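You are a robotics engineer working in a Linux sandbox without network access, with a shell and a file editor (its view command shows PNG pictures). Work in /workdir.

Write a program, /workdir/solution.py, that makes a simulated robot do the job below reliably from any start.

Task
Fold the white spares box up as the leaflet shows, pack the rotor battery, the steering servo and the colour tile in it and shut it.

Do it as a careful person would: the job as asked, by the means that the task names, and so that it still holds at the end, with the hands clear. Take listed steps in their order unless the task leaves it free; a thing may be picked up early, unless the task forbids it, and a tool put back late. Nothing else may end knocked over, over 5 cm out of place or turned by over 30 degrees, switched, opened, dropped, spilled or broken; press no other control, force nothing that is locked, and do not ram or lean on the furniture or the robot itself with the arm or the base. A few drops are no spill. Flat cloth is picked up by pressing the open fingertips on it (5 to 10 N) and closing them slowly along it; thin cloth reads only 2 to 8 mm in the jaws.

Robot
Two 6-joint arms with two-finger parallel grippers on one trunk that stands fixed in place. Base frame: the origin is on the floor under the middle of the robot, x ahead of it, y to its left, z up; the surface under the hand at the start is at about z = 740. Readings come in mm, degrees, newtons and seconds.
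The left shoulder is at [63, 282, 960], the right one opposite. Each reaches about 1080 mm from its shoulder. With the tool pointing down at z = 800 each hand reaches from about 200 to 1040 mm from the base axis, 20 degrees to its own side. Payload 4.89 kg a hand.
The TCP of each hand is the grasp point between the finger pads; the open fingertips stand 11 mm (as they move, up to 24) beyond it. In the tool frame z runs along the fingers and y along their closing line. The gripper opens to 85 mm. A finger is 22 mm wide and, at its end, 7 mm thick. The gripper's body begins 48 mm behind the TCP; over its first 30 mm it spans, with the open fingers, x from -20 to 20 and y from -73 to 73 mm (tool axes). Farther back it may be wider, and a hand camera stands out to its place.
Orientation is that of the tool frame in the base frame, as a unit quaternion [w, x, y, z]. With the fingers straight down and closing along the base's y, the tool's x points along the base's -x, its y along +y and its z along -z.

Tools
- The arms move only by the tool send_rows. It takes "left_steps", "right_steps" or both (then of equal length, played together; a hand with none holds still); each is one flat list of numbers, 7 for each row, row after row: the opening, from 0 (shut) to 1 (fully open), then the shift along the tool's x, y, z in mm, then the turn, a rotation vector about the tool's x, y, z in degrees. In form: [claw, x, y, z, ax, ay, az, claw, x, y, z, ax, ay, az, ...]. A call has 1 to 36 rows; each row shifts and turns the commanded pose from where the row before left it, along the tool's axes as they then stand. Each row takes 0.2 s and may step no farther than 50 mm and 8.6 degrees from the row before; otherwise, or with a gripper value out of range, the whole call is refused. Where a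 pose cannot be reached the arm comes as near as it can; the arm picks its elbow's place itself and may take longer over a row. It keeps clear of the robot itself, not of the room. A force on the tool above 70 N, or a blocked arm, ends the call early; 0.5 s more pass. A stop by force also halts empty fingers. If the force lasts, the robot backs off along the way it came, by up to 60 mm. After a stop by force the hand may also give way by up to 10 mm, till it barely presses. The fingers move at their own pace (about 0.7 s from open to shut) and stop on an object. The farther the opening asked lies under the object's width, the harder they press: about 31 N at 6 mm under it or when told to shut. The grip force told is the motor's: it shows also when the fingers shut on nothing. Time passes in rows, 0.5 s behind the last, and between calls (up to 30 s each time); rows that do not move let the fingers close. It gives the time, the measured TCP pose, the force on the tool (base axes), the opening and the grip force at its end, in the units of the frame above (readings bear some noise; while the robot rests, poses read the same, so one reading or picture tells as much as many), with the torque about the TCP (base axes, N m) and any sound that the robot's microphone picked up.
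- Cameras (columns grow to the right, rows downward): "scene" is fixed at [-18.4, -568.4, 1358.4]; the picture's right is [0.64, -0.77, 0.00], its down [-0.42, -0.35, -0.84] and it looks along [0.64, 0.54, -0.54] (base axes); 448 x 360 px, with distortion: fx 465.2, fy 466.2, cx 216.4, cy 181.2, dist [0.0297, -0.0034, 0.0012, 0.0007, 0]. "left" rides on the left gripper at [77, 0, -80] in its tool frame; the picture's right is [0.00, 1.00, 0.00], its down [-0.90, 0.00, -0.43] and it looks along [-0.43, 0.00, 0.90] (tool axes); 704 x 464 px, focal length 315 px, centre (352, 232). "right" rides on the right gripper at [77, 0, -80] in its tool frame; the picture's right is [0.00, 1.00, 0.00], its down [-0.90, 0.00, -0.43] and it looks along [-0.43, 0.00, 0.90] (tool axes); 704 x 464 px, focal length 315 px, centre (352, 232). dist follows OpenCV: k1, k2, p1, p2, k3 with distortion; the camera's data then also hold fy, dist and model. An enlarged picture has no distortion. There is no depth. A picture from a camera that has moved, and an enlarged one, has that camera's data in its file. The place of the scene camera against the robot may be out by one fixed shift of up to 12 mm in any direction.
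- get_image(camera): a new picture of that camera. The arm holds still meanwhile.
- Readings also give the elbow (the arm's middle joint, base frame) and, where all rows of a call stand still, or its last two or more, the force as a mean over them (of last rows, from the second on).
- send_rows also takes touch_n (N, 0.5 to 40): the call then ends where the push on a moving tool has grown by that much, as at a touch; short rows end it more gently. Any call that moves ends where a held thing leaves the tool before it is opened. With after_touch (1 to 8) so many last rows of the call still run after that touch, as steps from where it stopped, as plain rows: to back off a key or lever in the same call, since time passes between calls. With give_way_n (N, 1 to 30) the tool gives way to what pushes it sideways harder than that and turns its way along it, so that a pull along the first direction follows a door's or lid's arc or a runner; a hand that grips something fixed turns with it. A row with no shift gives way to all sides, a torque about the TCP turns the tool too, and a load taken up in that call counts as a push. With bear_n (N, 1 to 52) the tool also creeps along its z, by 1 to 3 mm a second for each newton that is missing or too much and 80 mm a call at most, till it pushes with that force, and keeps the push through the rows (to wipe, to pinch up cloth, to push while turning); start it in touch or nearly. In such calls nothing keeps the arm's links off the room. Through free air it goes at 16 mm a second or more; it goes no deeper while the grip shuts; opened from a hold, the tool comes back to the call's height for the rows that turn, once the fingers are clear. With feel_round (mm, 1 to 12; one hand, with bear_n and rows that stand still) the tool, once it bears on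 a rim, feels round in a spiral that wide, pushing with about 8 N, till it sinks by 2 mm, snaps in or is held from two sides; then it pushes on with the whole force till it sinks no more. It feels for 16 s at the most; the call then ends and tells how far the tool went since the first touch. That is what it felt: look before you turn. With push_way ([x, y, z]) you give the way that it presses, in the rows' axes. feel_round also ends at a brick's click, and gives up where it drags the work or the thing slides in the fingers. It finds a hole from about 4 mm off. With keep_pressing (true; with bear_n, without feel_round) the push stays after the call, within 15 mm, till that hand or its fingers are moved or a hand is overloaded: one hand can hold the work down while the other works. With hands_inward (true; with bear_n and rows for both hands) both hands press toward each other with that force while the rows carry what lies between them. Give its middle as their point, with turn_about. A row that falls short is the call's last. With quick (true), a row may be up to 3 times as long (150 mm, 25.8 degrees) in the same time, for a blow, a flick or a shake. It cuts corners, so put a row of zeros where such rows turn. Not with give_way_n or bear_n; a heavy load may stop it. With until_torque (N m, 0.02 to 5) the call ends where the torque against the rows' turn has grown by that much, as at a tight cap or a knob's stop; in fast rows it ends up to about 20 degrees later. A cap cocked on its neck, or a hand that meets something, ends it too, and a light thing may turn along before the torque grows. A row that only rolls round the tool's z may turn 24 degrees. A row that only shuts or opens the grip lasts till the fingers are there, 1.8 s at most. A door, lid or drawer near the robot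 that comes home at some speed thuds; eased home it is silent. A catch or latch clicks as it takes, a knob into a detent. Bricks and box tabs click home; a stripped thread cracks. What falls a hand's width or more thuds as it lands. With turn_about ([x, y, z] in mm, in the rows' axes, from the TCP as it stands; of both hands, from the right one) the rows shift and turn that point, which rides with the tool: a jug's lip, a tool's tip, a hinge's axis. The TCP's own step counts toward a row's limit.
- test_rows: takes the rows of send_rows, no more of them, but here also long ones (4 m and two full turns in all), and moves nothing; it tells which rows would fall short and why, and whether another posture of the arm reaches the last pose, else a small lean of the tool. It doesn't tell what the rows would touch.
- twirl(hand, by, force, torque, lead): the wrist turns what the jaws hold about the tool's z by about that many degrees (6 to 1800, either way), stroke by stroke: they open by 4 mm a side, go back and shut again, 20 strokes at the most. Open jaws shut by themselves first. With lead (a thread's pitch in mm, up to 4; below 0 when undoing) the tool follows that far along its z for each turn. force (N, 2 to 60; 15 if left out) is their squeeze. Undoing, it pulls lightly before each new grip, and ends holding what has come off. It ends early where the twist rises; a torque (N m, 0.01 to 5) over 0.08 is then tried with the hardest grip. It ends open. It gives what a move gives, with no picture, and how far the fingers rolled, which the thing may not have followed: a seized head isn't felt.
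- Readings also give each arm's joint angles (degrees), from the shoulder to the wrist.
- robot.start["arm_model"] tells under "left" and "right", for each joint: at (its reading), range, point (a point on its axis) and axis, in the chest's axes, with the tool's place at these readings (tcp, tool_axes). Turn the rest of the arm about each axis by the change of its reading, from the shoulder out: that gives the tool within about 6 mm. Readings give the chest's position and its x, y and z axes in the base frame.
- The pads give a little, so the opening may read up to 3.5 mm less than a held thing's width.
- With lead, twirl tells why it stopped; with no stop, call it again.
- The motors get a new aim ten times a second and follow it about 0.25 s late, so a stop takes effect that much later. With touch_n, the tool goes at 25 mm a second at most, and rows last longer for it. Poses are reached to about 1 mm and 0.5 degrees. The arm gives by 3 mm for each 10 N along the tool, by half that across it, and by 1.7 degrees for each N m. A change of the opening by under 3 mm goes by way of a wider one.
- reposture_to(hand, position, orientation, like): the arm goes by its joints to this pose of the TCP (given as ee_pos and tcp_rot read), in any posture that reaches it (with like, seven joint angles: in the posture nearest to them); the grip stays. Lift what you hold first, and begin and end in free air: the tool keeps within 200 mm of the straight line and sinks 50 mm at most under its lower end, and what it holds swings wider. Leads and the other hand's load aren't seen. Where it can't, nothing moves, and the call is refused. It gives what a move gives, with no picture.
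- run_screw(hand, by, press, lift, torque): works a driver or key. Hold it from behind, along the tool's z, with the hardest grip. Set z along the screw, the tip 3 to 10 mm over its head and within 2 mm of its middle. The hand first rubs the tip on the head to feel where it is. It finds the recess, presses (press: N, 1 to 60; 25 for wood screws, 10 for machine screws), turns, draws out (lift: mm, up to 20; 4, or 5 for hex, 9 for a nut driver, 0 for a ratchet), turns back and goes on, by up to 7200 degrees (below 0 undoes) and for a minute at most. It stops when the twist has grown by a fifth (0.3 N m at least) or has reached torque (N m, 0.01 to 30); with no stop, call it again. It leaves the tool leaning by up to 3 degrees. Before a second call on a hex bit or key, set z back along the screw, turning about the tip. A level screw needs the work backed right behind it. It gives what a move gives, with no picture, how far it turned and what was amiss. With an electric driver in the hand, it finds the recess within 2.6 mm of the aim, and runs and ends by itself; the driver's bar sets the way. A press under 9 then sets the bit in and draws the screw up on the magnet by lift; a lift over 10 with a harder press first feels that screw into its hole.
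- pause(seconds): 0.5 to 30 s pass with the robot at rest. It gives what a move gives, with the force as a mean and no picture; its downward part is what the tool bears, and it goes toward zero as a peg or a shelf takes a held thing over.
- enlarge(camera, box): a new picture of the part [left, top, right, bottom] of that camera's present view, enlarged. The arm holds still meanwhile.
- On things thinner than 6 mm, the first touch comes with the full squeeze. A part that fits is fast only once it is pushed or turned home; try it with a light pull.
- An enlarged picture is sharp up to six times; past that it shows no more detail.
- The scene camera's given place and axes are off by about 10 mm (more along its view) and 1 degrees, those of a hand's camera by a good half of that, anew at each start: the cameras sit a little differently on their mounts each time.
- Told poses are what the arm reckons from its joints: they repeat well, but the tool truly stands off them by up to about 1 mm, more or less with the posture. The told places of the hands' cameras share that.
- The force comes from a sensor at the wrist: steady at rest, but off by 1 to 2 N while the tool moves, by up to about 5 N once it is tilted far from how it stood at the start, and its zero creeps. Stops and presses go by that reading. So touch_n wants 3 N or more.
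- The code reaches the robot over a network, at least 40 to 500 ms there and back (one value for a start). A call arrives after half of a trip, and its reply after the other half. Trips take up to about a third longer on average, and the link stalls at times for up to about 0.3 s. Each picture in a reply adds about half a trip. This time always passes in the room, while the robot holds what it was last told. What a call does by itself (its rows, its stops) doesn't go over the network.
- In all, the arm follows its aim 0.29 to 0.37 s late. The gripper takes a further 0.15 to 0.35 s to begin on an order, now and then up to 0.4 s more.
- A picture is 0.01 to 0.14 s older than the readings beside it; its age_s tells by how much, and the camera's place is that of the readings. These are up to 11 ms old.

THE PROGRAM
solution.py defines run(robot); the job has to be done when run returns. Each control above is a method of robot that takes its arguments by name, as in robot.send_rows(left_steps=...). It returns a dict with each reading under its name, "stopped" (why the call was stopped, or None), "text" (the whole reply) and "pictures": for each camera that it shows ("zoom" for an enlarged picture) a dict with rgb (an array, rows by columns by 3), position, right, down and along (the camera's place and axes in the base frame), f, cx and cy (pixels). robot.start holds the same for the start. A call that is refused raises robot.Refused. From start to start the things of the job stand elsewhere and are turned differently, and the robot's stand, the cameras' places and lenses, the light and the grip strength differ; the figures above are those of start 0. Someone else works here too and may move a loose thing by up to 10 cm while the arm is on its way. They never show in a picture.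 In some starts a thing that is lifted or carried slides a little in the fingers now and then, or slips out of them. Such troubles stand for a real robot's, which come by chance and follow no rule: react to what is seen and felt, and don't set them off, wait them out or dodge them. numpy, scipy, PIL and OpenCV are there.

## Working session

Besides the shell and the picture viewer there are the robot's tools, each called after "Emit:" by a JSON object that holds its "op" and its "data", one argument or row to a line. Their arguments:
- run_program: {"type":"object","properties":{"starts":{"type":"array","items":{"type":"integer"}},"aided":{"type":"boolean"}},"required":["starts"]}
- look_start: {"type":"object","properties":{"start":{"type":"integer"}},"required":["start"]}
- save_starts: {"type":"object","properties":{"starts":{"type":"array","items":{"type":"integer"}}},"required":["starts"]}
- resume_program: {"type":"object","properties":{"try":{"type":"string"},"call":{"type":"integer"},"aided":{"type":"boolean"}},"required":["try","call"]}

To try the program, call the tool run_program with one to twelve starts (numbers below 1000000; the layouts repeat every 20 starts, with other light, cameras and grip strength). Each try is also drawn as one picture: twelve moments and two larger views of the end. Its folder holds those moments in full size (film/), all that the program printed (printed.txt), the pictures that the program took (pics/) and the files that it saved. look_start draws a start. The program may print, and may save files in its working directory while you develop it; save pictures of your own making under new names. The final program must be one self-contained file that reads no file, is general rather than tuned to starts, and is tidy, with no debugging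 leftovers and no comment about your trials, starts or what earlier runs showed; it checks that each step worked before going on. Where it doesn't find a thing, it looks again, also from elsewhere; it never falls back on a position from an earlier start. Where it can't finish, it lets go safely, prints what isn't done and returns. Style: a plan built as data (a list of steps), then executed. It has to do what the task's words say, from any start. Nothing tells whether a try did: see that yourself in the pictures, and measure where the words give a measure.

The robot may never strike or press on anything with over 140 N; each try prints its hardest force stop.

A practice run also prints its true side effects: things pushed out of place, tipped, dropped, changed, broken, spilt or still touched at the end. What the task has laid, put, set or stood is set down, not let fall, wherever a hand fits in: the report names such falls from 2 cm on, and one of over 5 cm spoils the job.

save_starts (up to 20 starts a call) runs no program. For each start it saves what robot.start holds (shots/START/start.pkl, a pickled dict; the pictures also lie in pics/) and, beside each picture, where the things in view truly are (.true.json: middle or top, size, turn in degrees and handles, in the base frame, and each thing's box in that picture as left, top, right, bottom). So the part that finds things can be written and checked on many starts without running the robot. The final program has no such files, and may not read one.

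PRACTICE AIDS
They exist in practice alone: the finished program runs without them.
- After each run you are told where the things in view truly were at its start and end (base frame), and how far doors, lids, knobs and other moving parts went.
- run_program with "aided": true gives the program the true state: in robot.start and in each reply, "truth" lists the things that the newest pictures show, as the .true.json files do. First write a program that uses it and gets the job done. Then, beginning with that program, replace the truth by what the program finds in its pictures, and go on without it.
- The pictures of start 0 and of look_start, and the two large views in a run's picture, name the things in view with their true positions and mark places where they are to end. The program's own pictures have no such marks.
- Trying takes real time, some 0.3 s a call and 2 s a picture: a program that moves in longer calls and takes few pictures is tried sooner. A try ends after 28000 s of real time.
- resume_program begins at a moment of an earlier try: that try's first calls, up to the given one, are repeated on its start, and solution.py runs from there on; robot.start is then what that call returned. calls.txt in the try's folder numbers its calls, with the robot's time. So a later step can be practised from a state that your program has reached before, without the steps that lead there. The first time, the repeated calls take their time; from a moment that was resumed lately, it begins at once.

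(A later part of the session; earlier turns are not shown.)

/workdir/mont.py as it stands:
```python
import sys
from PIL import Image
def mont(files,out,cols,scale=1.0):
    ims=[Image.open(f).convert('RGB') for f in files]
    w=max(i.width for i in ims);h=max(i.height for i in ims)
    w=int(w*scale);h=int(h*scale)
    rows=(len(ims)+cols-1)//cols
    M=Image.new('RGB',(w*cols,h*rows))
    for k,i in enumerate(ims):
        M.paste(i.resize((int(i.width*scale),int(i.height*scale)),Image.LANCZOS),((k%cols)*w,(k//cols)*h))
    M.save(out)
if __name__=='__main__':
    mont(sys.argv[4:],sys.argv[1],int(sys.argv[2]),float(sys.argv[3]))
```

Emit:
{"op": "run_program", "data": {
  "starts": [5,7,10,11,15,8],
  "aided": true
}}

```text
start 5: the program ran to its end; ended at 41 s after 31 calls; force stops 0; side effects: none; picture: runs/028_start5/film.png
truly, at the start (base frame, mm): white spares box middle [575.0, -45.0, 741.0], turned -150.0 degrees; rotor battery middle [598.0, 272.0, 750.0], turned -163.0 degrees; white spares box inside top [576.0, -47.0, 743.0], turned -150.0 degrees; steering servo middle [689.0, 199.0, 750.0], turned -88.0 degrees; colour tile middle [747.0, -416.0, 749.0], turned -82.0 degrees; white spares box inner wall middle [501.0, 83.0, 741.0], turned to 0.0 degrees (shut 90.0, open 0.0); white spares box lid flap middle [710.0, -280.0, 741.0], turned to 0.0 degrees (shut 90.0, open 0.0); white spares box wall top middle [514.0, 61.0, 741.0], turned to -0.0 degrees (shut 90.0, open 0.0); white spares box left front ear middle [631.0, 99.0, 741.0], turned to -0.0 degrees (shut 90.0, open 0.0); white spares box lid middle [668.0, -206.0, 741.0], turned to -0.0 degrees (shut 90.0, open 0.0); white spares box front wall middle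 [528.0, 37.0, 741.0], turned to -0.0 degrees (shut 90.0, open 0.0); white spares box right lid wing middle [574.0, -263.0, 741.0], turned to 0.0 degrees (shut 90.0, open 0.0); white spares box left lid wing middle [764.0, -154.0, 741.0], turned to 0.0 degrees (shut 90.0, open 0.0); white spares box back wall middle [623.0, -128.0, 741.0], turned to -0.0 degrees (shut 90.0, open 0.0); white spares box left side middle [680.0, 15.0, 741.0], turned to 0.0 degrees (shut 90.0, open 0.0); white spares box right back ear middle [519.0, -187.0, 741.0], turned to 0.0 degrees (shut 90.0, open 0.0)
truly, at the end (base frame, mm): white spares box middle [575.0, -45.0, 741.0], turned -150.0 degrees; rotor battery middle [598.0, 272.0, 750.0], turned -163.0 degrees; white spares box inside top [576.0, -47.0, 743.0], turned -150.0 degrees; steering servo middle [689.0, 199.0, 750.0], turned -88.0 degrees; colour tile middle [747.0, -416.0, 749.0], turned -82.0 degrees; white spares box right lid wing middle [574.0, -263.0, 741.0], turned to 0.0 degrees (shut 90.0, open 0.0); white spares box inner wall middle [501.0, 83.0, 741.0], turned to 0.0 degrees (shut 90.0, open 0.0); white spares box wall top middle [514.0, 61.0, 741.0], turned to -0.0 degrees (shut 90.0, open 0.0); white spares box left front ear middle [631.0, 99.0, 741.0], turned to -0.0 degrees (shut 90.0, open 0.0); white spares box right back ear middle [519.0, -187.0, 741.0], turned to 0.0 degrees (shut 90.0, open 0.0); white spares box front wall middle [528.0, 37.0, 741.0], turned to -0.0 degrees (shut 90.0, open 0.0); white spares box lid flap middle [710.0, -280.0, 741.0], turned to 0.0 degrees (shut 90.0, open 0.0); white spares box lid middle [668.0, -206.0, 741.0], turned to -0.0 degrees (shut 90.0, open 0.0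); white spares box right front ear middle [423.0, -21.0, 741.0], turned to -0.0 degrees (shut 90.0, open 0.0); white spares box right side middle [471.0, -105.0, 741.0], turned to 0.0 degrees (shut 90.0, open 0.0); white spares box back wall middle [623.0, -128.0, 741.0], turned to -0.0 degrees (shut 90.0, open 0.0)
truly, parts that move: white spares box inner wall turns from 90 (shut) to 0 (open) degrees: 0 at the start, 0 to 0 on the way, 0 at the end; white spares box lid flap turns from 90 (shut) to 0 (open) degrees: 0 at the start, 0 to 0 on the way, 0 at the end; white spares box wall top turns from 90 (shut) to 0 (open) degrees: -0 at the start, -0 to -0 on the way, -0 at the end; white spares box left front ear turns from 90 (shut) to 0 (open) degrees: -0 at the start, -0 to -0 on the way, -0 at the end; white spares box lid turns from 90 (shut) to 0 (open) degrees: -0 at the start, -0 to -0 on the way, -0 at the end; white spares box front wall turns from 90 (shut) to 0 (open) degrees: -0 at the start, -0 to -0 on the way, -0 at the end; white spares box right lid wing turns from 90 (shut) to 0 (open) degrees: 0 at the start, 0 to 0 on the way, 0 at the end; white spares box left lid wing turns from 90 (shut) to 0 (open) degrees: 0 at the start, 0 to 0 on the way, 0 at the end
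left(-110, 170, 360)0 t=4  | l [ 461.4   85.5 1019.8] F[-0.4  0.1 -0.5] o85.3 
left(0, 150, 330)-90 t=6  | l [538.5  18.7 989.7] F[-0.4  0.8 -0.7] o85.3 
left(-100, -20, 330)0 t=10  | l [565.6 -73.4 989.4] F[ 0.3  0.4 -1. ] o85.3 
left(0, -130, 330)90 t=12  | l [601.3 -91.  990.4] F[-0.8  0.6 -0.6] o85.3 
left(-110, 60, 260)0 t=15  | l [516.8  -9.7 920. ] F[ 0.8  0.  -0.6] o85.3 
right(-110, -260, 360)0 t=24  | r [ 675.9 -287.3 1020.1] F[0.1 0.2 0.9] o85.3 
right(0, -270, 330)90 t=28  | r [ 671.2 -212.6  990.6] F[-0.2 -0.3  0.5] o85.3 
right(-100, -100, 330)0 t=31  | r [ 604.3 -143.3  990.8] F[0.8 0.  1.3] o85.3 
right(0, 40, 330)-90 t=34  | r [593.6 -77.  990.4] F[-0.2  0.1  0.4] o85.3 
right(-100, -170, 260)0 t=36  | r [ 639.6 -203.8  920.5] F[0.  0.5 1.4] o85.3

start 7: the program ran to its end; ended at 39 s after 31 calls; force stops 0; side effects: none; picture: runs/028_start7/film.png
truly, at the start (base frame, mm): white spares box middle [409.0, 69.0, 741.0], turned 175.0 degrees; rotor battery middle [368.0, 332.0, 750.0], turned -84.0 degrees; white spares box inside top [408.0, 67.0, 743.0], turned 175.0 degrees; steering servo middle [511.0, 281.0, 750.0], turned -111.0 degrees; colour tile middle [443.0, -335.0, 749.0], turned 31.0 degrees; white spares box left lid wing middle [500.0, -128.0, 741.0], turned to 0.0 degrees (shut 90.0, open 0.0); white spares box left back ear middle [519.0, -36.0, 741.0], turned to 0.0 degrees (shut 90.0, open 0.0); white spares box lid flap middle [383.0, -200.0, 741.0], turned to 0.0 degrees (shut 90.0, open 0.0); white spares box lid middle [391.0, -115.0, 741.0], turned to 0.0 degrees (shut 90.0, open 0.0); white spares box inner wall middle [422.0, 217.0, 741.0], turned to 0.0 degrees (shut 90.0, open 0.0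); leaflet middle [778.0, 114.0, 873.0], turned -81.0 degrees; white spares box left side middle [528.0, 58.0, 741.0], turned to 0.0 degrees (shut 90.0, open 0.0); white spares box left front ear middle [537.0, 155.0, 741.0], turned to -0.0 degrees (shut 90.0, open 0.0); white spares box wall top middle [420.0, 191.0, 741.0], turned to -0.0 degrees (shut 90.0, open 0.0); white spares box back wall middle [400.0, -26.0, 741.0], turned to -0.0 degrees (shut 90.0, open 0.0); white spares box front wall middle [417.0, 164.0, 741.0], turned to -0.0 degrees (shut 90.0, open 0.0)
truly, at the end (base frame, mm): white spares box middle [409.0, 69.0, 741.0], turned 175.0 degrees; rotor battery middle [368.0, 332.0, 750.0], turned -84.0 degrees; white spares box inside top [408.0, 67.0, 743.0], turned 175.0 degrees; steering servo middle [511.0, 281.0, 750.0], turned -111.0 degrees; colour tile middle [443.0, -335.0, 749.0], turned 31.0 degrees; white spares box lid flap middle [383.0, -200.0, 741.0], turned to 0.0 degrees (shut 90.0, open 0.0); white spares box left lid wing middle [500.0, -128.0, 741.0], turned to 0.0 degrees (shut 90.0, open 0.0); white spares box inner wall middle [422.0, 217.0, 741.0], turned to 0.0 degrees (shut 90.0, open 0.0); white spares box lid middle [391.0, -115.0, 741.0], turned to 0.0 degrees (shut 90.0, open 0.0); white spares box wall top middle [420.0, 191.0, 741.0], turned to -0.0 degrees (shut 90.0, open 0.0); white spares box front wall middle [417.0, 164.0, 741.0], turned to -0.0 degrees (shut 90.0, open 0.0); white spares box left front ear middle [537.0, 155.0, 741.0], turned to -0.0 degrees (shut 90.0, open 0.0); white spares box left back ear middle [519.0, -36.0, 741.0], turned to 0.0 degrees (shut 90.0, open 0.0); white spares box right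 lid wing middle [282.0, -108.0, 741.0], turned to 0.0 degrees (shut 90.0, open 0.0); white spares box right front ear middle [298.0, 177.0, 741.0], turned to -0.0 degrees (shut 90.0, open 0.0); white spares box back wall middle [400.0, -26.0, 741.0], turned to -0.0 degrees (shut 90.0, open 0.0)
truly, parts that move: white spares box left lid wing turns from 90 (shut) to 0 (open) degrees: 0 at the start, 0 to 0 on the way, 0 at the end; white spares box left back ear turns from 90 (shut) to 0 (open) degrees: 0 at the start, 0 to 0 on the way, 0 at the end; white spares box lid flap turns from 90 (shut) to 0 (open) degrees: 0 at the start, 0 to 0 on the way, 0 at the end; white spares box lid turns from 90 (shut) to 0 (open) degrees: 0 at the start, 0 to 0 on the way, 0 at the end; white spares box inner wall turns from 90 (shut) to 0 (open) degrees: 0 at the start, 0 to 0 on the way, 0 at the end; white spares box left side turns from 90 (shut) to 0 (open) degrees: 0 at the start, 0 to 0 on the way, 0 at the end; white spares box left front ear turns from 90 (shut) to 0 (open) degrees: -0 at the start, -0 to -0 on the way, -0 at the end; white spares box wall top turns from 90 (shut) to 0 (open) degrees: -0 at the start, -0 to -0 on the way, -0 at the end
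left(-110, 170, 360)0 t=4  | l [ 390.   240.9 1019.4] F[ 0.1 -0.3  0.1] o85.3 
left(0, 150, 330)-90 t=7  | l [415.2 141.5 989.9] F[-0.2  0.3 -0.3] o85.3 
left(-100, -20, 330)0 t=10  | l [383.9  50.8 990.2] F[0.2 0.  0.1] o85.3 
left(0, -130, 330)90 t=13  | l [404.4  15.9 990.3] F[ 0.6  0.  -0.2] o85.3 
left(-110, 60, 260)0 t=16  | l [380.8 131.1 920.2] F[ 0.1 -0.7  0.3] o85.3 
right(-110, -260, 360)0 t=23  | r [ 352.7 -187.4 1020. ] F[-0.2 -0.4  0.9] o85.3 
right(0, -270, 330)90 t=26  | r [ 391.9 -123.7  989.9] F[-0.2 -0.5  0.8] o85.3 
right(-100, -100, 330)0 t=29  | r [377.3 -28.2 989.8] F[-0.2 -0.8  0.7] o85.3 
right(0, 40, 330)-90 t=32  | r [405.8  31.7 990.1] F[-0.4 -0.5  0.8] o85.3 
right(-100, -170, 260)0 t=35  | r [371.6 -98.5 919.8] F[-0.2  0.5  1. ] o85.3

start 10: the program ran to its end; ended at 44 s after 31 calls; force stops 0; side effects: none; picture: runs/028_start10/film.png
truly, at the start (base frame, mm): white spares box middle [551.0, 3.0, 741.0], turned 154.0 degrees; rotor battery middle [552.0, 288.0, 750.0], turned 156.0 degrees; white spares box inside top [551.0, 2.0, 743.0], turned 154.0 degrees; steering servo middle [677.0, 375.0, 750.0], turned -45.0 degrees; colour tile middle [618.0, -369.0, 749.0], turned 157.0 degrees; white spares box left lid wing middle [567.0, -214.0, 741.0], turned to 0.0 degrees (shut 90.0, open 0.0); white spares box left back ear middle [618.0, -134.0, 741.0], turned to 0.0 degrees (shut 90.0, open 0.0); white spares box lid middle [470.0, -163.0, 741.0], turned to -0.0 degrees (shut 90.0, open 0.0); white spares box left side middle [659.0, -49.0, 741.0], turned to 0.0 degrees (shut 90.0, open 0.0); white spares box back wall middle [510.0, -82.0, 741.0], turned to -0.0 degrees (shut 90.0, open 0.0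); white spares box lid flap middle [432.0, -240.0, 741.0], turned to 0.0 degrees (shut 90.0, open 0.0); white spares box left front ear middle [702.0, 38.0, 741.0], turned to -0.0 degrees (shut 90.0, open 0.0); white spares box right lid wing middle [370.0, -117.0, 741.0], turned to 0.0 degrees (shut 90.0, open 0.0); white spares box inner wall middle [617.0, 137.0, 741.0], turned to -0.0 degrees (shut 90.0, open 0.0); white spares box right back ear middle [402.0, -29.0, 741.0], turned to 0.0 degrees (shut 90.0, open 0.0); white spares box wall top middle [605.0, 113.0, 741.0], turned to -0.0 degrees (shut 90.0, open 0.0)
truly, at the end (base frame, mm): white spares box middle [551.0, 3.0, 741.0], turned 154.0 degrees; rotor battery middle [552.0, 288.0, 750.0], turned 156.0 degrees; white spares box inside top [551.0, 2.0, 743.0], turned 154.0 degrees; steering servo middle [677.0, 375.0, 750.0], turned -45.0 degrees; colour tile middle [618.0, -369.0, 749.0], turned 157.0 degrees; white spares box lid flap middle [432.0, -240.0, 741.0], turned to 0.0 degrees (shut 90.0, open 0.0); white spares box left lid wing middle [567.0, -214.0, 741.0], turned to 0.0 degrees (shut 90.0, open 0.0); white spares box right front ear middle [486.0, 144.0, 741.0], turned to -0.0 degrees (shut 90.0, open 0.0); white spares box lid middle [470.0, -163.0, 741.0], turned to -0.0 degrees (shut 90.0, open 0.0); white spares box inner wall middle [617.0, 137.0, 741.0], turned to -0.0 degrees (shut 90.0, open 0.0); white spares box wall top middle [605.0, 113.0, 741.0], turned to -0.0 degrees (shut 90.0, open 0.0); white spares box front wall middle [593.0, 89.0, 741.0], turned to -0.0 degrees (shut 90.0, open 0.0); white spares box left back ear middle [618.0, -134.0, 741.0], turned to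 0.0 degrees (shut 90.0, open 0.0); white spares box right side middle [444.0, 56.0, 741.0], turned to 0.0 degrees (shut 90.0, open 0.0); white spares box right lid wing middle [370.0, -117.0, 741.0], turned to 0.0 degrees (shut 90.0, open 0.0); white spares box back wall middle [510.0, -82.0, 741.0], turned to -0.0 degrees (shut 90.0, open 0.0)
truly, parts that move: white spares box left lid wing turns from 90 (shut) to 0 (open) degrees: 0 at the start, 0 to 0 on the way, 0 at the end; white spares box left back ear turns from 90 (shut) to 0 (open) degrees: 0 at the start, 0 to 0 on the way, 0 at the end; white spares box lid turns from 90 (shut) to 0 (open) degrees: -0 at the start, -0 to -0 on the way, -0 at the end; white spares box left side turns from 90 (shut) to 0 (open) degrees: 0 at the start, 0 to 0 on the way, 0 at the end; white spares box back wall turns from 90 (shut) to 0 (open) degrees: -0 at the start, -0 to -0 on the way, -0 at the end; white spares box lid flap turns from 90 (shut) to 0 (open) degrees: 0 at the start, 0 to 0 on the way, 0 at the end; white spares box left front ear turns from 90 (shut) to 0 (open) degrees: -0 at the start, -0 to -0 on the way, -0 at the end; white spares box right lid wing turns from 90 (shut) to 0 (open) degrees: 0 at the start, 0 to 0 on the way, 0 at the end
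left(-110, 170, 360)0 t=4  | l [ 595.6  169.5 1019.9] F[ 0.3 -0.2  0.2] o85.2 
left(0, 150, 330)-90 t=7  | l [582.7  68.7 990.6] F[0.2 0.4 0.2] o85.2 
left(-100, -20, 330)0 t=11  | l [521.7  -5.6 990.5] F[0.2 0.7 0.3] o85.2 
left(0, -130, 330)90 t=14  | l [527.6 -45.2 990.3] F[-0.5  0.3  0.3] o85.2 
left(-110, 60, 260)0 t=17  | l [547.3  71.6 920.2] F[-0.6 -0.1  0.3] o85.2 
right(-110, -260, 360)0 t=26  | r [ 407.2 -215.2 1020.5] F[ 0.4 -0.2  0. ] o85.2 
right(0, -270, 330)90 t=29  | r [ 466.6 -170.3  990.8] F[-0.2 -0.4  0. ] o85.2 
right(-100, -100, 330)0 t=32  | r [487.  -76.3 990.3] F[0.3 0.  0.2] o85.2 
right(0, 40, 330)-90 t=36  | r [535.4 -29.4 990.4] F[ 0.4  0.1 -0.3] o85.2 
right(-100, -170, 260)0 t=39  | r [ 456.  -139.1  920.5] F[0.2 0.5 0. ] o85.2

start 11: the program ran to its end; ended at 40 s after 31 calls; force stops 0; side effects: none; picture: runs/028_start11/film.png
truly, at the start (base frame, mm): white spares box middle [495.0, -23.0, 741.0], turned 178.0 degrees; rotor battery middle [382.0, 274.0, 750.0], turned 32.0 degrees; white spares box inside top [495.0, -25.0, 743.0], turned 178.0 degrees; steering servo middle [511.0, 219.0, 750.0], turned 159.0 degrees; colour tile middle [406.0, -376.0, 749.0], turned 19.0 degrees; leaflet middle [742.0, 23.0, 873.0], turned -85.0 degrees; white spares box left front ear middle [617.0, 71.0, 741.0], turned to -0.0 degrees (shut 90.0, open 0.0); white spares box lid middle [490.0, -208.0, 741.0], turned to -0.0 degrees (shut 90.0, open 0.0); white spares box back wall middle [492.0, -119.0, 741.0], turned to -0.0 degrees (shut 90.0, open 0.0); white spares box left lid wing middle [600.0, -214.0, 741.0], turned to 0.0 degrees (shut 90.0, open 0.0); white spares box left back ear middle [612.0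, -121.0, 741.0], turned to 0.0 degrees (shut 90.0, open 0.0); white spares box inner wall middle [499.0, 125.0, 741.0], turned to 0.0 degrees (shut 90.0, open 0.0); white spares box lid flap middle [488.0, -294.0, 741.0], turned to 0.0 degrees (shut 90.0, open 0.0); white spares box wall top middle [498.0, 99.0, 741.0], turned to -0.0 degrees (shut 90.0, open 0.0); white spares box right lid wing middle [380.0, -209.0, 741.0], turned to 0.0 degrees (shut 90.0, open 0.0); white spares box right back ear middle [372.0, -115.0, 741.0], turned to 0.0 degrees (shut 90.0, open 0.0)
truly, at the end (base frame, mm): white spares box middle [495.0, -23.0, 741.0], turned 178.0 degrees; white spares box inside top [495.0, -25.0, 743.0], turned 178.0 degrees; steering servo middle [511.0, 219.0, 750.0], turned 159.0 degrees; colour tile middle [406.0, -376.0, 749.0], turned 19.0 degrees; white spares box lid flap middle [488.0, -294.0, 741.0], turned to 0.0 degrees (shut 90.0, open 0.0); white spares box inner wall middle [499.0, 125.0, 741.0], turned to 0.0 degrees (shut 90.0, open 0.0); white spares box lid middle [490.0, -208.0, 741.0], turned to -0.0 degrees (shut 90.0, open 0.0); white spares box wall top middle [498.0, 99.0, 741.0], turned to -0.0 degrees (shut 90.0, open 0.0); white spares box right lid wing middle [380.0, -209.0, 741.0], turned to 0.0 degrees (shut 90.0, open 0.0); white spares box left lid wing middle [600.0, -214.0, 741.0], turned to 0.0 degrees (shut 90.0, open 0.0); white spares box front wall middle [497.0, 72.0, 741.0], turned to -0.0 degrees (shut 90.0, open 0.0); white spares box left front ear middle [617.0, 71.0, 741.0], turned to -0.0 degrees (shut 90.0, open 0.0); white spares box back wall middle [492.0, -119.0, 741.0], turned to -0.0 degrees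 (shut 90.0, open 0.0); white spares box right back ear middle [372.0, -115.0, 741.0], turned to 0.0 degrees (shut 90.0, open 0.0); white spares box left back ear middle [612.0, -121.0, 741.0], turned to 0.0 degrees (shut 90.0, open 0.0); leaflet middle [742.0, 23.0, 873.0], turned -85.0 degrees
truly, parts that move: white spares box left front ear turns from 90 (shut) to 0 (open) degrees: -0 at the start, -0 to -0 on the way, -0 at the end; white spares box lid turns from 90 (shut) to 0 (open) degrees: -0 at the start, -0 to -0 on the way, -0 at the end; white spares box back wall turns from 90 (shut) to 0 (open) degrees: -0 at the start, -0 to -0 on the way, -0 at the end; white spares box left lid wing turns from 90 (shut) to 0 (open) degrees: 0 at the start, 0 to 0 on the way, 0 at the end; white spares box left back ear turns from 90 (shut) to 0 (open) degrees: 0 at the start, 0 to 0 on the way, 0 at the end; white spares box inner wall turns from 90 (shut) to 0 (open) degrees: 0 at the start, 0 to 0 on the way, 0 at the end; white spares box lid flap turns from 90 (shut) to 0 (open) degrees: 0 at the start, 0 to 0 on the way, 0 at the end; white spares box wall top turns from 90 (shut) to 0 (open) degrees: -0 at the start, -0 to -0 on the way, -0 at the end
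left(-110, 170, 360)0 t=4  | l [ 467.8  148.2 1019.9] F[-0.6 -1.   0.5] o85.2 
left(0, 150, 330)-90 t=7  | l [498.   50.4 990.3] F[-0.4 -0.3 -0.7] o85.2 
left(-100, -20, 330)0 t=10  | l [472.  -41.9 990. ] F[0.2 0.7 0.2] o85.2 
left(0, -130, 330)90 t=13  | l [493.3 -76.  990.7] F[0.1 0.1 0.5] o85.2 
left(-110, 60, 260)0 t=16  | l [464.1  38.1 919.6] F[ 0.4 -1.3  0.5] o85.2 
right(-110, -260, 360)0 t=24  | r [ 452.4 -282.1 1019.6] F[0.  0.1 0.2] o85.2 
right(0, -270, 330)90 t=27  | r [ 488.9 -215.8  990.4] F[-0.4 -0.7  0.3] o85.2 
right(-100, -100, 330)0 t=30  | r [ 468.2 -122.4  990.2] F[ 0.3 -0.4 -0.1] o85.2 
right(0, 40, 330)-90 t=33  | r [493.5 -59.8 990.6] F[-0.1  0.1 -0.3] o85.2 
right(-100, -170, 260)0 t=36  | r [ 466.  -192.   919.9] F[ 0.3  0.4 -0.2] o85.2

start 15: the program ran to its end; ended at 52 s after 31 calls; force stops 0; side effects: none; picture: runs/028_start15/film.png
truly, at the start (base frame, mm): white spares box middle [415.0, 31.0, 741.0], turned 174.0 degrees; rotor battery middle [379.0, 334.0, 750.0], turned -129.0 degrees; white spares box inside top [415.0, 30.0, 743.0], turned 174.0 degrees; steering servo middle [662.0, 206.0, 750.0], turned -60.0 degrees; colour tile middle [382.0, -350.0, 749.0], turned 79.0 degrees; leaflet middle [741.0, -91.0, 873.0], turned -91.0 degrees; white spares box left lid wing middle [505.0, -167.0, 741.0], turned to 0.0 degrees (shut 90.0, open 0.0); white spares box left back ear middle [525.0, -75.0, 741.0], turned to 0.0 degrees (shut 90.0, open 0.0); white spares box left front ear middle [544.0, 116.0, 741.0], turned to -0.0 degrees (shut 90.0, open 0.0); white spares box inner wall middle [430.0, 179.0, 741.0], turned to 0.0 degrees (shut 90.0, open 0.0); white spares box wall top middle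 [428.0, 153.0, 741.0], turned to -0.0 degrees (shut 90.0, open 0.0); white spares box left side middle [535.0, 19.0, 741.0], turned to 0.0 degrees (shut 90.0, open 0.0); white spares box lid middle [396.0, -153.0, 741.0], turned to -0.0 degrees (shut 90.0, open 0.0); white spares box back wall middle [405.0, -63.0, 741.0], turned to -0.0 degrees (shut 90.0, open 0.0); white spares box front wall middle [425.0, 126.0, 741.0], turned to -0.0 degrees (shut 90.0, open 0.0); white spares box lid flap middle [387.0, -238.0, 741.0], turned to 0.0 degrees (shut 90.0, open 0.0)
truly, at the end (base frame, mm): white spares box middle [415.0, 31.0, 741.0], turned 174.0 degrees; rotor battery middle [379.0, 334.0, 750.0], turned -129.0 degrees; white spares box inside top [415.0, 30.0, 743.0], turned 174.0 degrees; steering servo middle [662.0, 206.0, 750.0], turned -60.0 degrees; colour tile middle [382.0, -350.0, 749.0], turned 79.0 degrees; white spares box lid flap middle [387.0, -238.0, 741.0], turned to 0.0 degrees (shut 90.0, open 0.0); white spares box left lid wing middle [505.0, -167.0, 741.0], turned to 0.0 degrees (shut 90.0, open 0.0); white spares box inner wall middle [430.0, 179.0, 741.0], turned to 0.0 degrees (shut 90.0, open 0.0); white spares box lid middle [396.0, -153.0, 741.0], turned to -0.0 degrees (shut 90.0, open 0.0); white spares box wall top middle [428.0, 153.0, 741.0], turned to -0.0 degrees (shut 90.0, open 0.0); white spares box front wall middle [425.0, 126.0, 741.0], turned to -0.0 degrees (shut 90.0, open 0.0); white spares box left front ear middle [544.0, 116.0, 741.0], turned to -0.0 degrees (shut 90.0, open 0.0); white spares box right front ear middle [306.0, 141.0, 741.0], turned to -0.0 degrees (shut 90.0, open 0.0); white spares box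 right lid wing middle [286.0, -145.0, 741.0], turned to 0.0 degrees (shut 90.0, open 0.0); white spares box left back ear middle [525.0, -75.0, 741.0], turned to 0.0 degrees (shut 90.0, open 0.0); white spares box back wall middle [405.0, -63.0, 741.0], turned to -0.0 degrees (shut 90.0, open 0.0)
truly, parts that move: white spares box left lid wing turns from 90 (shut) to 0 (open) degrees: 0 at the start, 0 to 0 on the way, 0 at the end; white spares box left back ear turns from 90 (shut) to 0 (open) degrees: 0 at the start, 0 to 0 on the way, 0 at the end; white spares box left front ear turns from 90 (shut) to 0 (open) degrees: -0 at the start, -0 to -0 on the way, -0 at the end; white spares box inner wall turns from 90 (shut) to 0 (open) degrees: 0 at the start, 0 to 0 on the way, 0 at the end; white spares box wall top turns from 90 (shut) to 0 (open) degrees: -0 at the start, -0 to -0 on the way, -0 at the end; white spares box left side turns from 90 (shut) to 0 (open) degrees: 0 at the start, 0 to 0 on the way, 0 at the end; white spares box lid turns from 90 (shut) to 0 (open) degrees: -0 at the start, -0 to -0 on the way, -0 at the end; white spares box back wall turns from 90 (shut) to 0 (open) degrees: -0 at the start, -0 to -0 on the way, -0 at the end
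left(-110, 170, 360)0 t=5  | l [ 399.1  203.5 1019.5] F[-1.1  0.6  0. ] o85.1 
left(0, 150, 330)-90 t=8  | l [422.7 103.6 989.8] F[-0.5  0.6 -0.8] o85.1 
left(-100, -20, 330)0 t=12  | l [390.   13.7 990.4] F[ 0.2  0.3 -0.3] o85.1 
left(0, -130, 330)90 t=16  | l [408.9 -21.5 990.4] F[-0.7  0.7 -0.5] o85.1 
left(-110, 60, 260)0 t=20  | l [388.4  94.6 920. ] F[-0.3 -0.1  0.4] o85.1 
right(-110, -260, 360)0 t=31  | r [ 354.9 -224.2 1019.9] F[ 1.3 -0.2  0.1] o85.1 
right(0, -270, 330)90 t=34  | r [ 394.9 -161.   990.8] F[ 0.6 -0.5  0.4] o85.1 
right(-100, -100, 330)0 t=38  | r [381.9 -66.  990.2] F[ 0.6 -1.4  0. ] o85.1 
right(0, 40, 330)-90 t=42  | r [411.5  -5.  990.3] F[ 0.4 -0.2  0.4] o85.1 
right(-100, -170, 260)0 t=46  | r [ 374.7 -135.7  920.5] F[0.9 0.3 0.5] o85.1

start 8: the program ran to its end; ended at 50 s after 31 calls; force stops 0; side effects: none; picture: runs/028_start8/film.png
truly, at the start (base frame, mm): white spares box middle [461.0, 31.0, 741.0], turned 178.0 degrees; rotor battery middle [516.0, 245.0, 750.0], turned 90.0 degrees; white spares box inside top [461.0, 30.0, 743.0], turned 178.0 degrees; steering servo middle [590.0, 335.0, 750.0], turned -19.0 degrees; colour tile middle [493.0, -347.0, 749.0], turned -67.0 degrees; white spares box left lid wing middle [565.0, -160.0, 741.0], turned to 0.0 degrees (shut 90.0, open 0.0); white spares box lid middle [456.0, -154.0, 741.0], turned to -0.0 degrees (shut 90.0, open 0.0); white spares box lid flap middle [453.0, -239.0, 741.0], turned to 0.0 degrees (shut 90.0, open 0.0); white spares box left back ear middle [578.0, -67.0, 741.0], turned to 0.0 degrees (shut 90.0, open 0.0); white spares box back wall middle [459.0, -64.0, 741.0], turned to -0.0 degrees (shut 90.0, open 0.0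); white spares box inner wall middle [466.0, 180.0, 741.0], turned to 0.0 degrees (shut 90.0, open 0.0); white spares box right lid wing middle [346.0, -153.0, 741.0], turned to 0.0 degrees (shut 90.0, open 0.0); white spares box wall top middle [465.0, 153.0, 741.0], turned to -0.0 degrees (shut 90.0, open 0.0); leaflet middle [790.0, -57.0, 873.0], turned -92.0 degrees; white spares box front wall middle [464.0, 127.0, 741.0], turned to -0.0 degrees (shut 90.0, open 0.0); white spares box right back ear middle [339.0, -60.0, 741.0], turned to 0.0 degrees (shut 90.0, open 0.0)
truly, at the end (base frame, mm): white spares box middle [461.0, 31.0, 741.0], turned 178.0 degrees; rotor battery middle [516.0, 245.0, 750.0], turned 90.0 degrees; white spares box inside top [461.0, 30.0, 743.0], turned 178.0 degrees; steering servo middle [590.0, 335.0, 750.0], turned -19.0 degrees; colour tile middle [493.0, -347.0, 749.0], turned -67.0 degrees; white spares box lid flap middle [453.0, -239.0, 741.0], turned to 0.0 degrees (shut 90.0, open 0.0); white spares box inner wall middle [466.0, 180.0, 741.0], turned to 0.0 degrees (shut 90.0, open 0.0); white spares box lid middle [456.0, -154.0, 741.0], turned to -0.0 degrees (shut 90.0, open 0.0); white spares box left lid wing middle [565.0, -160.0, 741.0], turned to 0.0 degrees (shut 90.0, open 0.0); white spares box wall top middle [465.0, 153.0, 741.0], turned to -0.0 degrees (shut 90.0, open 0.0); white spares box right lid wing middle [346.0, -153.0, 741.0], turned to 0.0 degrees (shut 90.0, open 0.0); white spares box front wall middle [464.0, 127.0, 741.0], turned to -0.0 degrees (shut 90.0, open 0.0); white spares box left front ear middle [584.0, 125.0, 741.0], turned to -0.0 degrees (shut 90.0, open 0.0); white spares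 box right front ear middle [344.0, 132.0, 741.0], turned to -0.0 degrees (shut 90.0, open 0.0); white spares box back wall middle [459.0, -64.0, 741.0], turned to -0.0 degrees (shut 90.0, open 0.0); white spares box left back ear middle [578.0, -67.0, 741.0], turned to 0.0 degrees (shut 90.0, open 0.0)
truly, parts that move: white spares box left lid wing turns from 90 (shut) to 0 (open) degrees: 0 at the start, 0 to 0 on the way, 0 at the end; white spares box lid turns from 90 (shut) to 0 (open) degrees: -0 at the start, -0 to -0 on the way, -0 at the end; white spares box lid flap turns from 90 (shut) to 0 (open) degrees: 0 at the start, 0 to 0 on the way, 0 at the end; white spares box left back ear turns from 90 (shut) to 0 (open) degrees: 0 at the start, 0 to 0 on the way, 0 at the end; white spares box back wall turns from 90 (shut) to 0 (open) degrees: -0 at the start, -0 to -0 on the way, -0 at the end; white spares box inner wall turns from 90 (shut) to 0 (open) degrees: 0 at the start, 0 to 0 on the way, 0 at the end; white spares box right lid wing turns from 90 (shut) to 0 (open) degrees: 0 at the start, 0 to 0 on the way, 0 at the end; white spares box wall top turns from 90 (shut) to 0 (open) degrees: -0 at the start, -0 to -0 on the way, -0 at the end
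left(-110, 170, 360)0 t=4  | l [ 433.6  202.4 1020. ] F[ 0.3 -0.2 -0.9] o85.2 
left(0, 150, 330)-90 t=8  | l [463.6 104.  990.7] F[-0.1  0.4 -0.2] o85.2 
left(-100, -20, 330)0 t=12  | l [437.3  12.1 990.9] F[0.8 0.  0.4] o85.2 
left(0, -130, 330)90 t=16  | l [459.4 -22.1 990.2] F[ 0.1  0.3 -0.7] o85.2 
left(-110, 60, 260)0 t=20  | l [430.1  91.9 919.9] F[ 1.3 -0.9 -0.4] o85.2 
right(-110, -260, 360)0 t=29  | r [ 418.3 -227.2 1019.7] F[-0.1  0.1  0.1] o85.2 
right(0, -270, 330)90 t=33  | r [ 454.5 -162.   990.2] F[-0.1  0.2  0.1] o85.2 
right(-100, -100, 330)0 t=37  | r [434.5 -67.8 990.6] F[-0.5  0.2 -0.3] o85.2 
right(0, 40, 330)-90 t=40  | r [459.9  -5.6 990.1] F[-0.4 -0.3  0.4] o85.2 
right(-100, -170, 260)0 t=44  | r [ 431.6 -138.   920.4] F[0.4 0.6 0.4] o85.2
```

```bash
cd /workdir && ls runs/028_start10/pics | grep png | tr '\n' ' '; python3 mont.py v/a.png 3 0.7 $(ls runs/028_start10/pics/*left.png runs/028_start10/pics/*right.png | grep -v 000_ | head -13); cat runs/028_start10/pics/$(ls runs/028_start10/pics | grep left.json | tail -1)
```

```text
000_left.png 000_right.png 000_scene.png 002_scene.png 004_left.png 007_left.png 009_left.png 012_left.png 014_left.png 017_left.png 019_left.png 023_right.png 025_right.png 028_right.png 030_right.png 033_right.png 035_right.png 037_scene.png {"position": [649.6, 387.8, 939.4], "right": [0.4396, 0.8982, -0.0009], "down": [0.8122, -0.3971, 0.4273], "along": [0.3835, -0.1885, -0.9042], "f": 315.1, "cx": 352.0, "cy": 232.0, "age_s": 0.05}
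```

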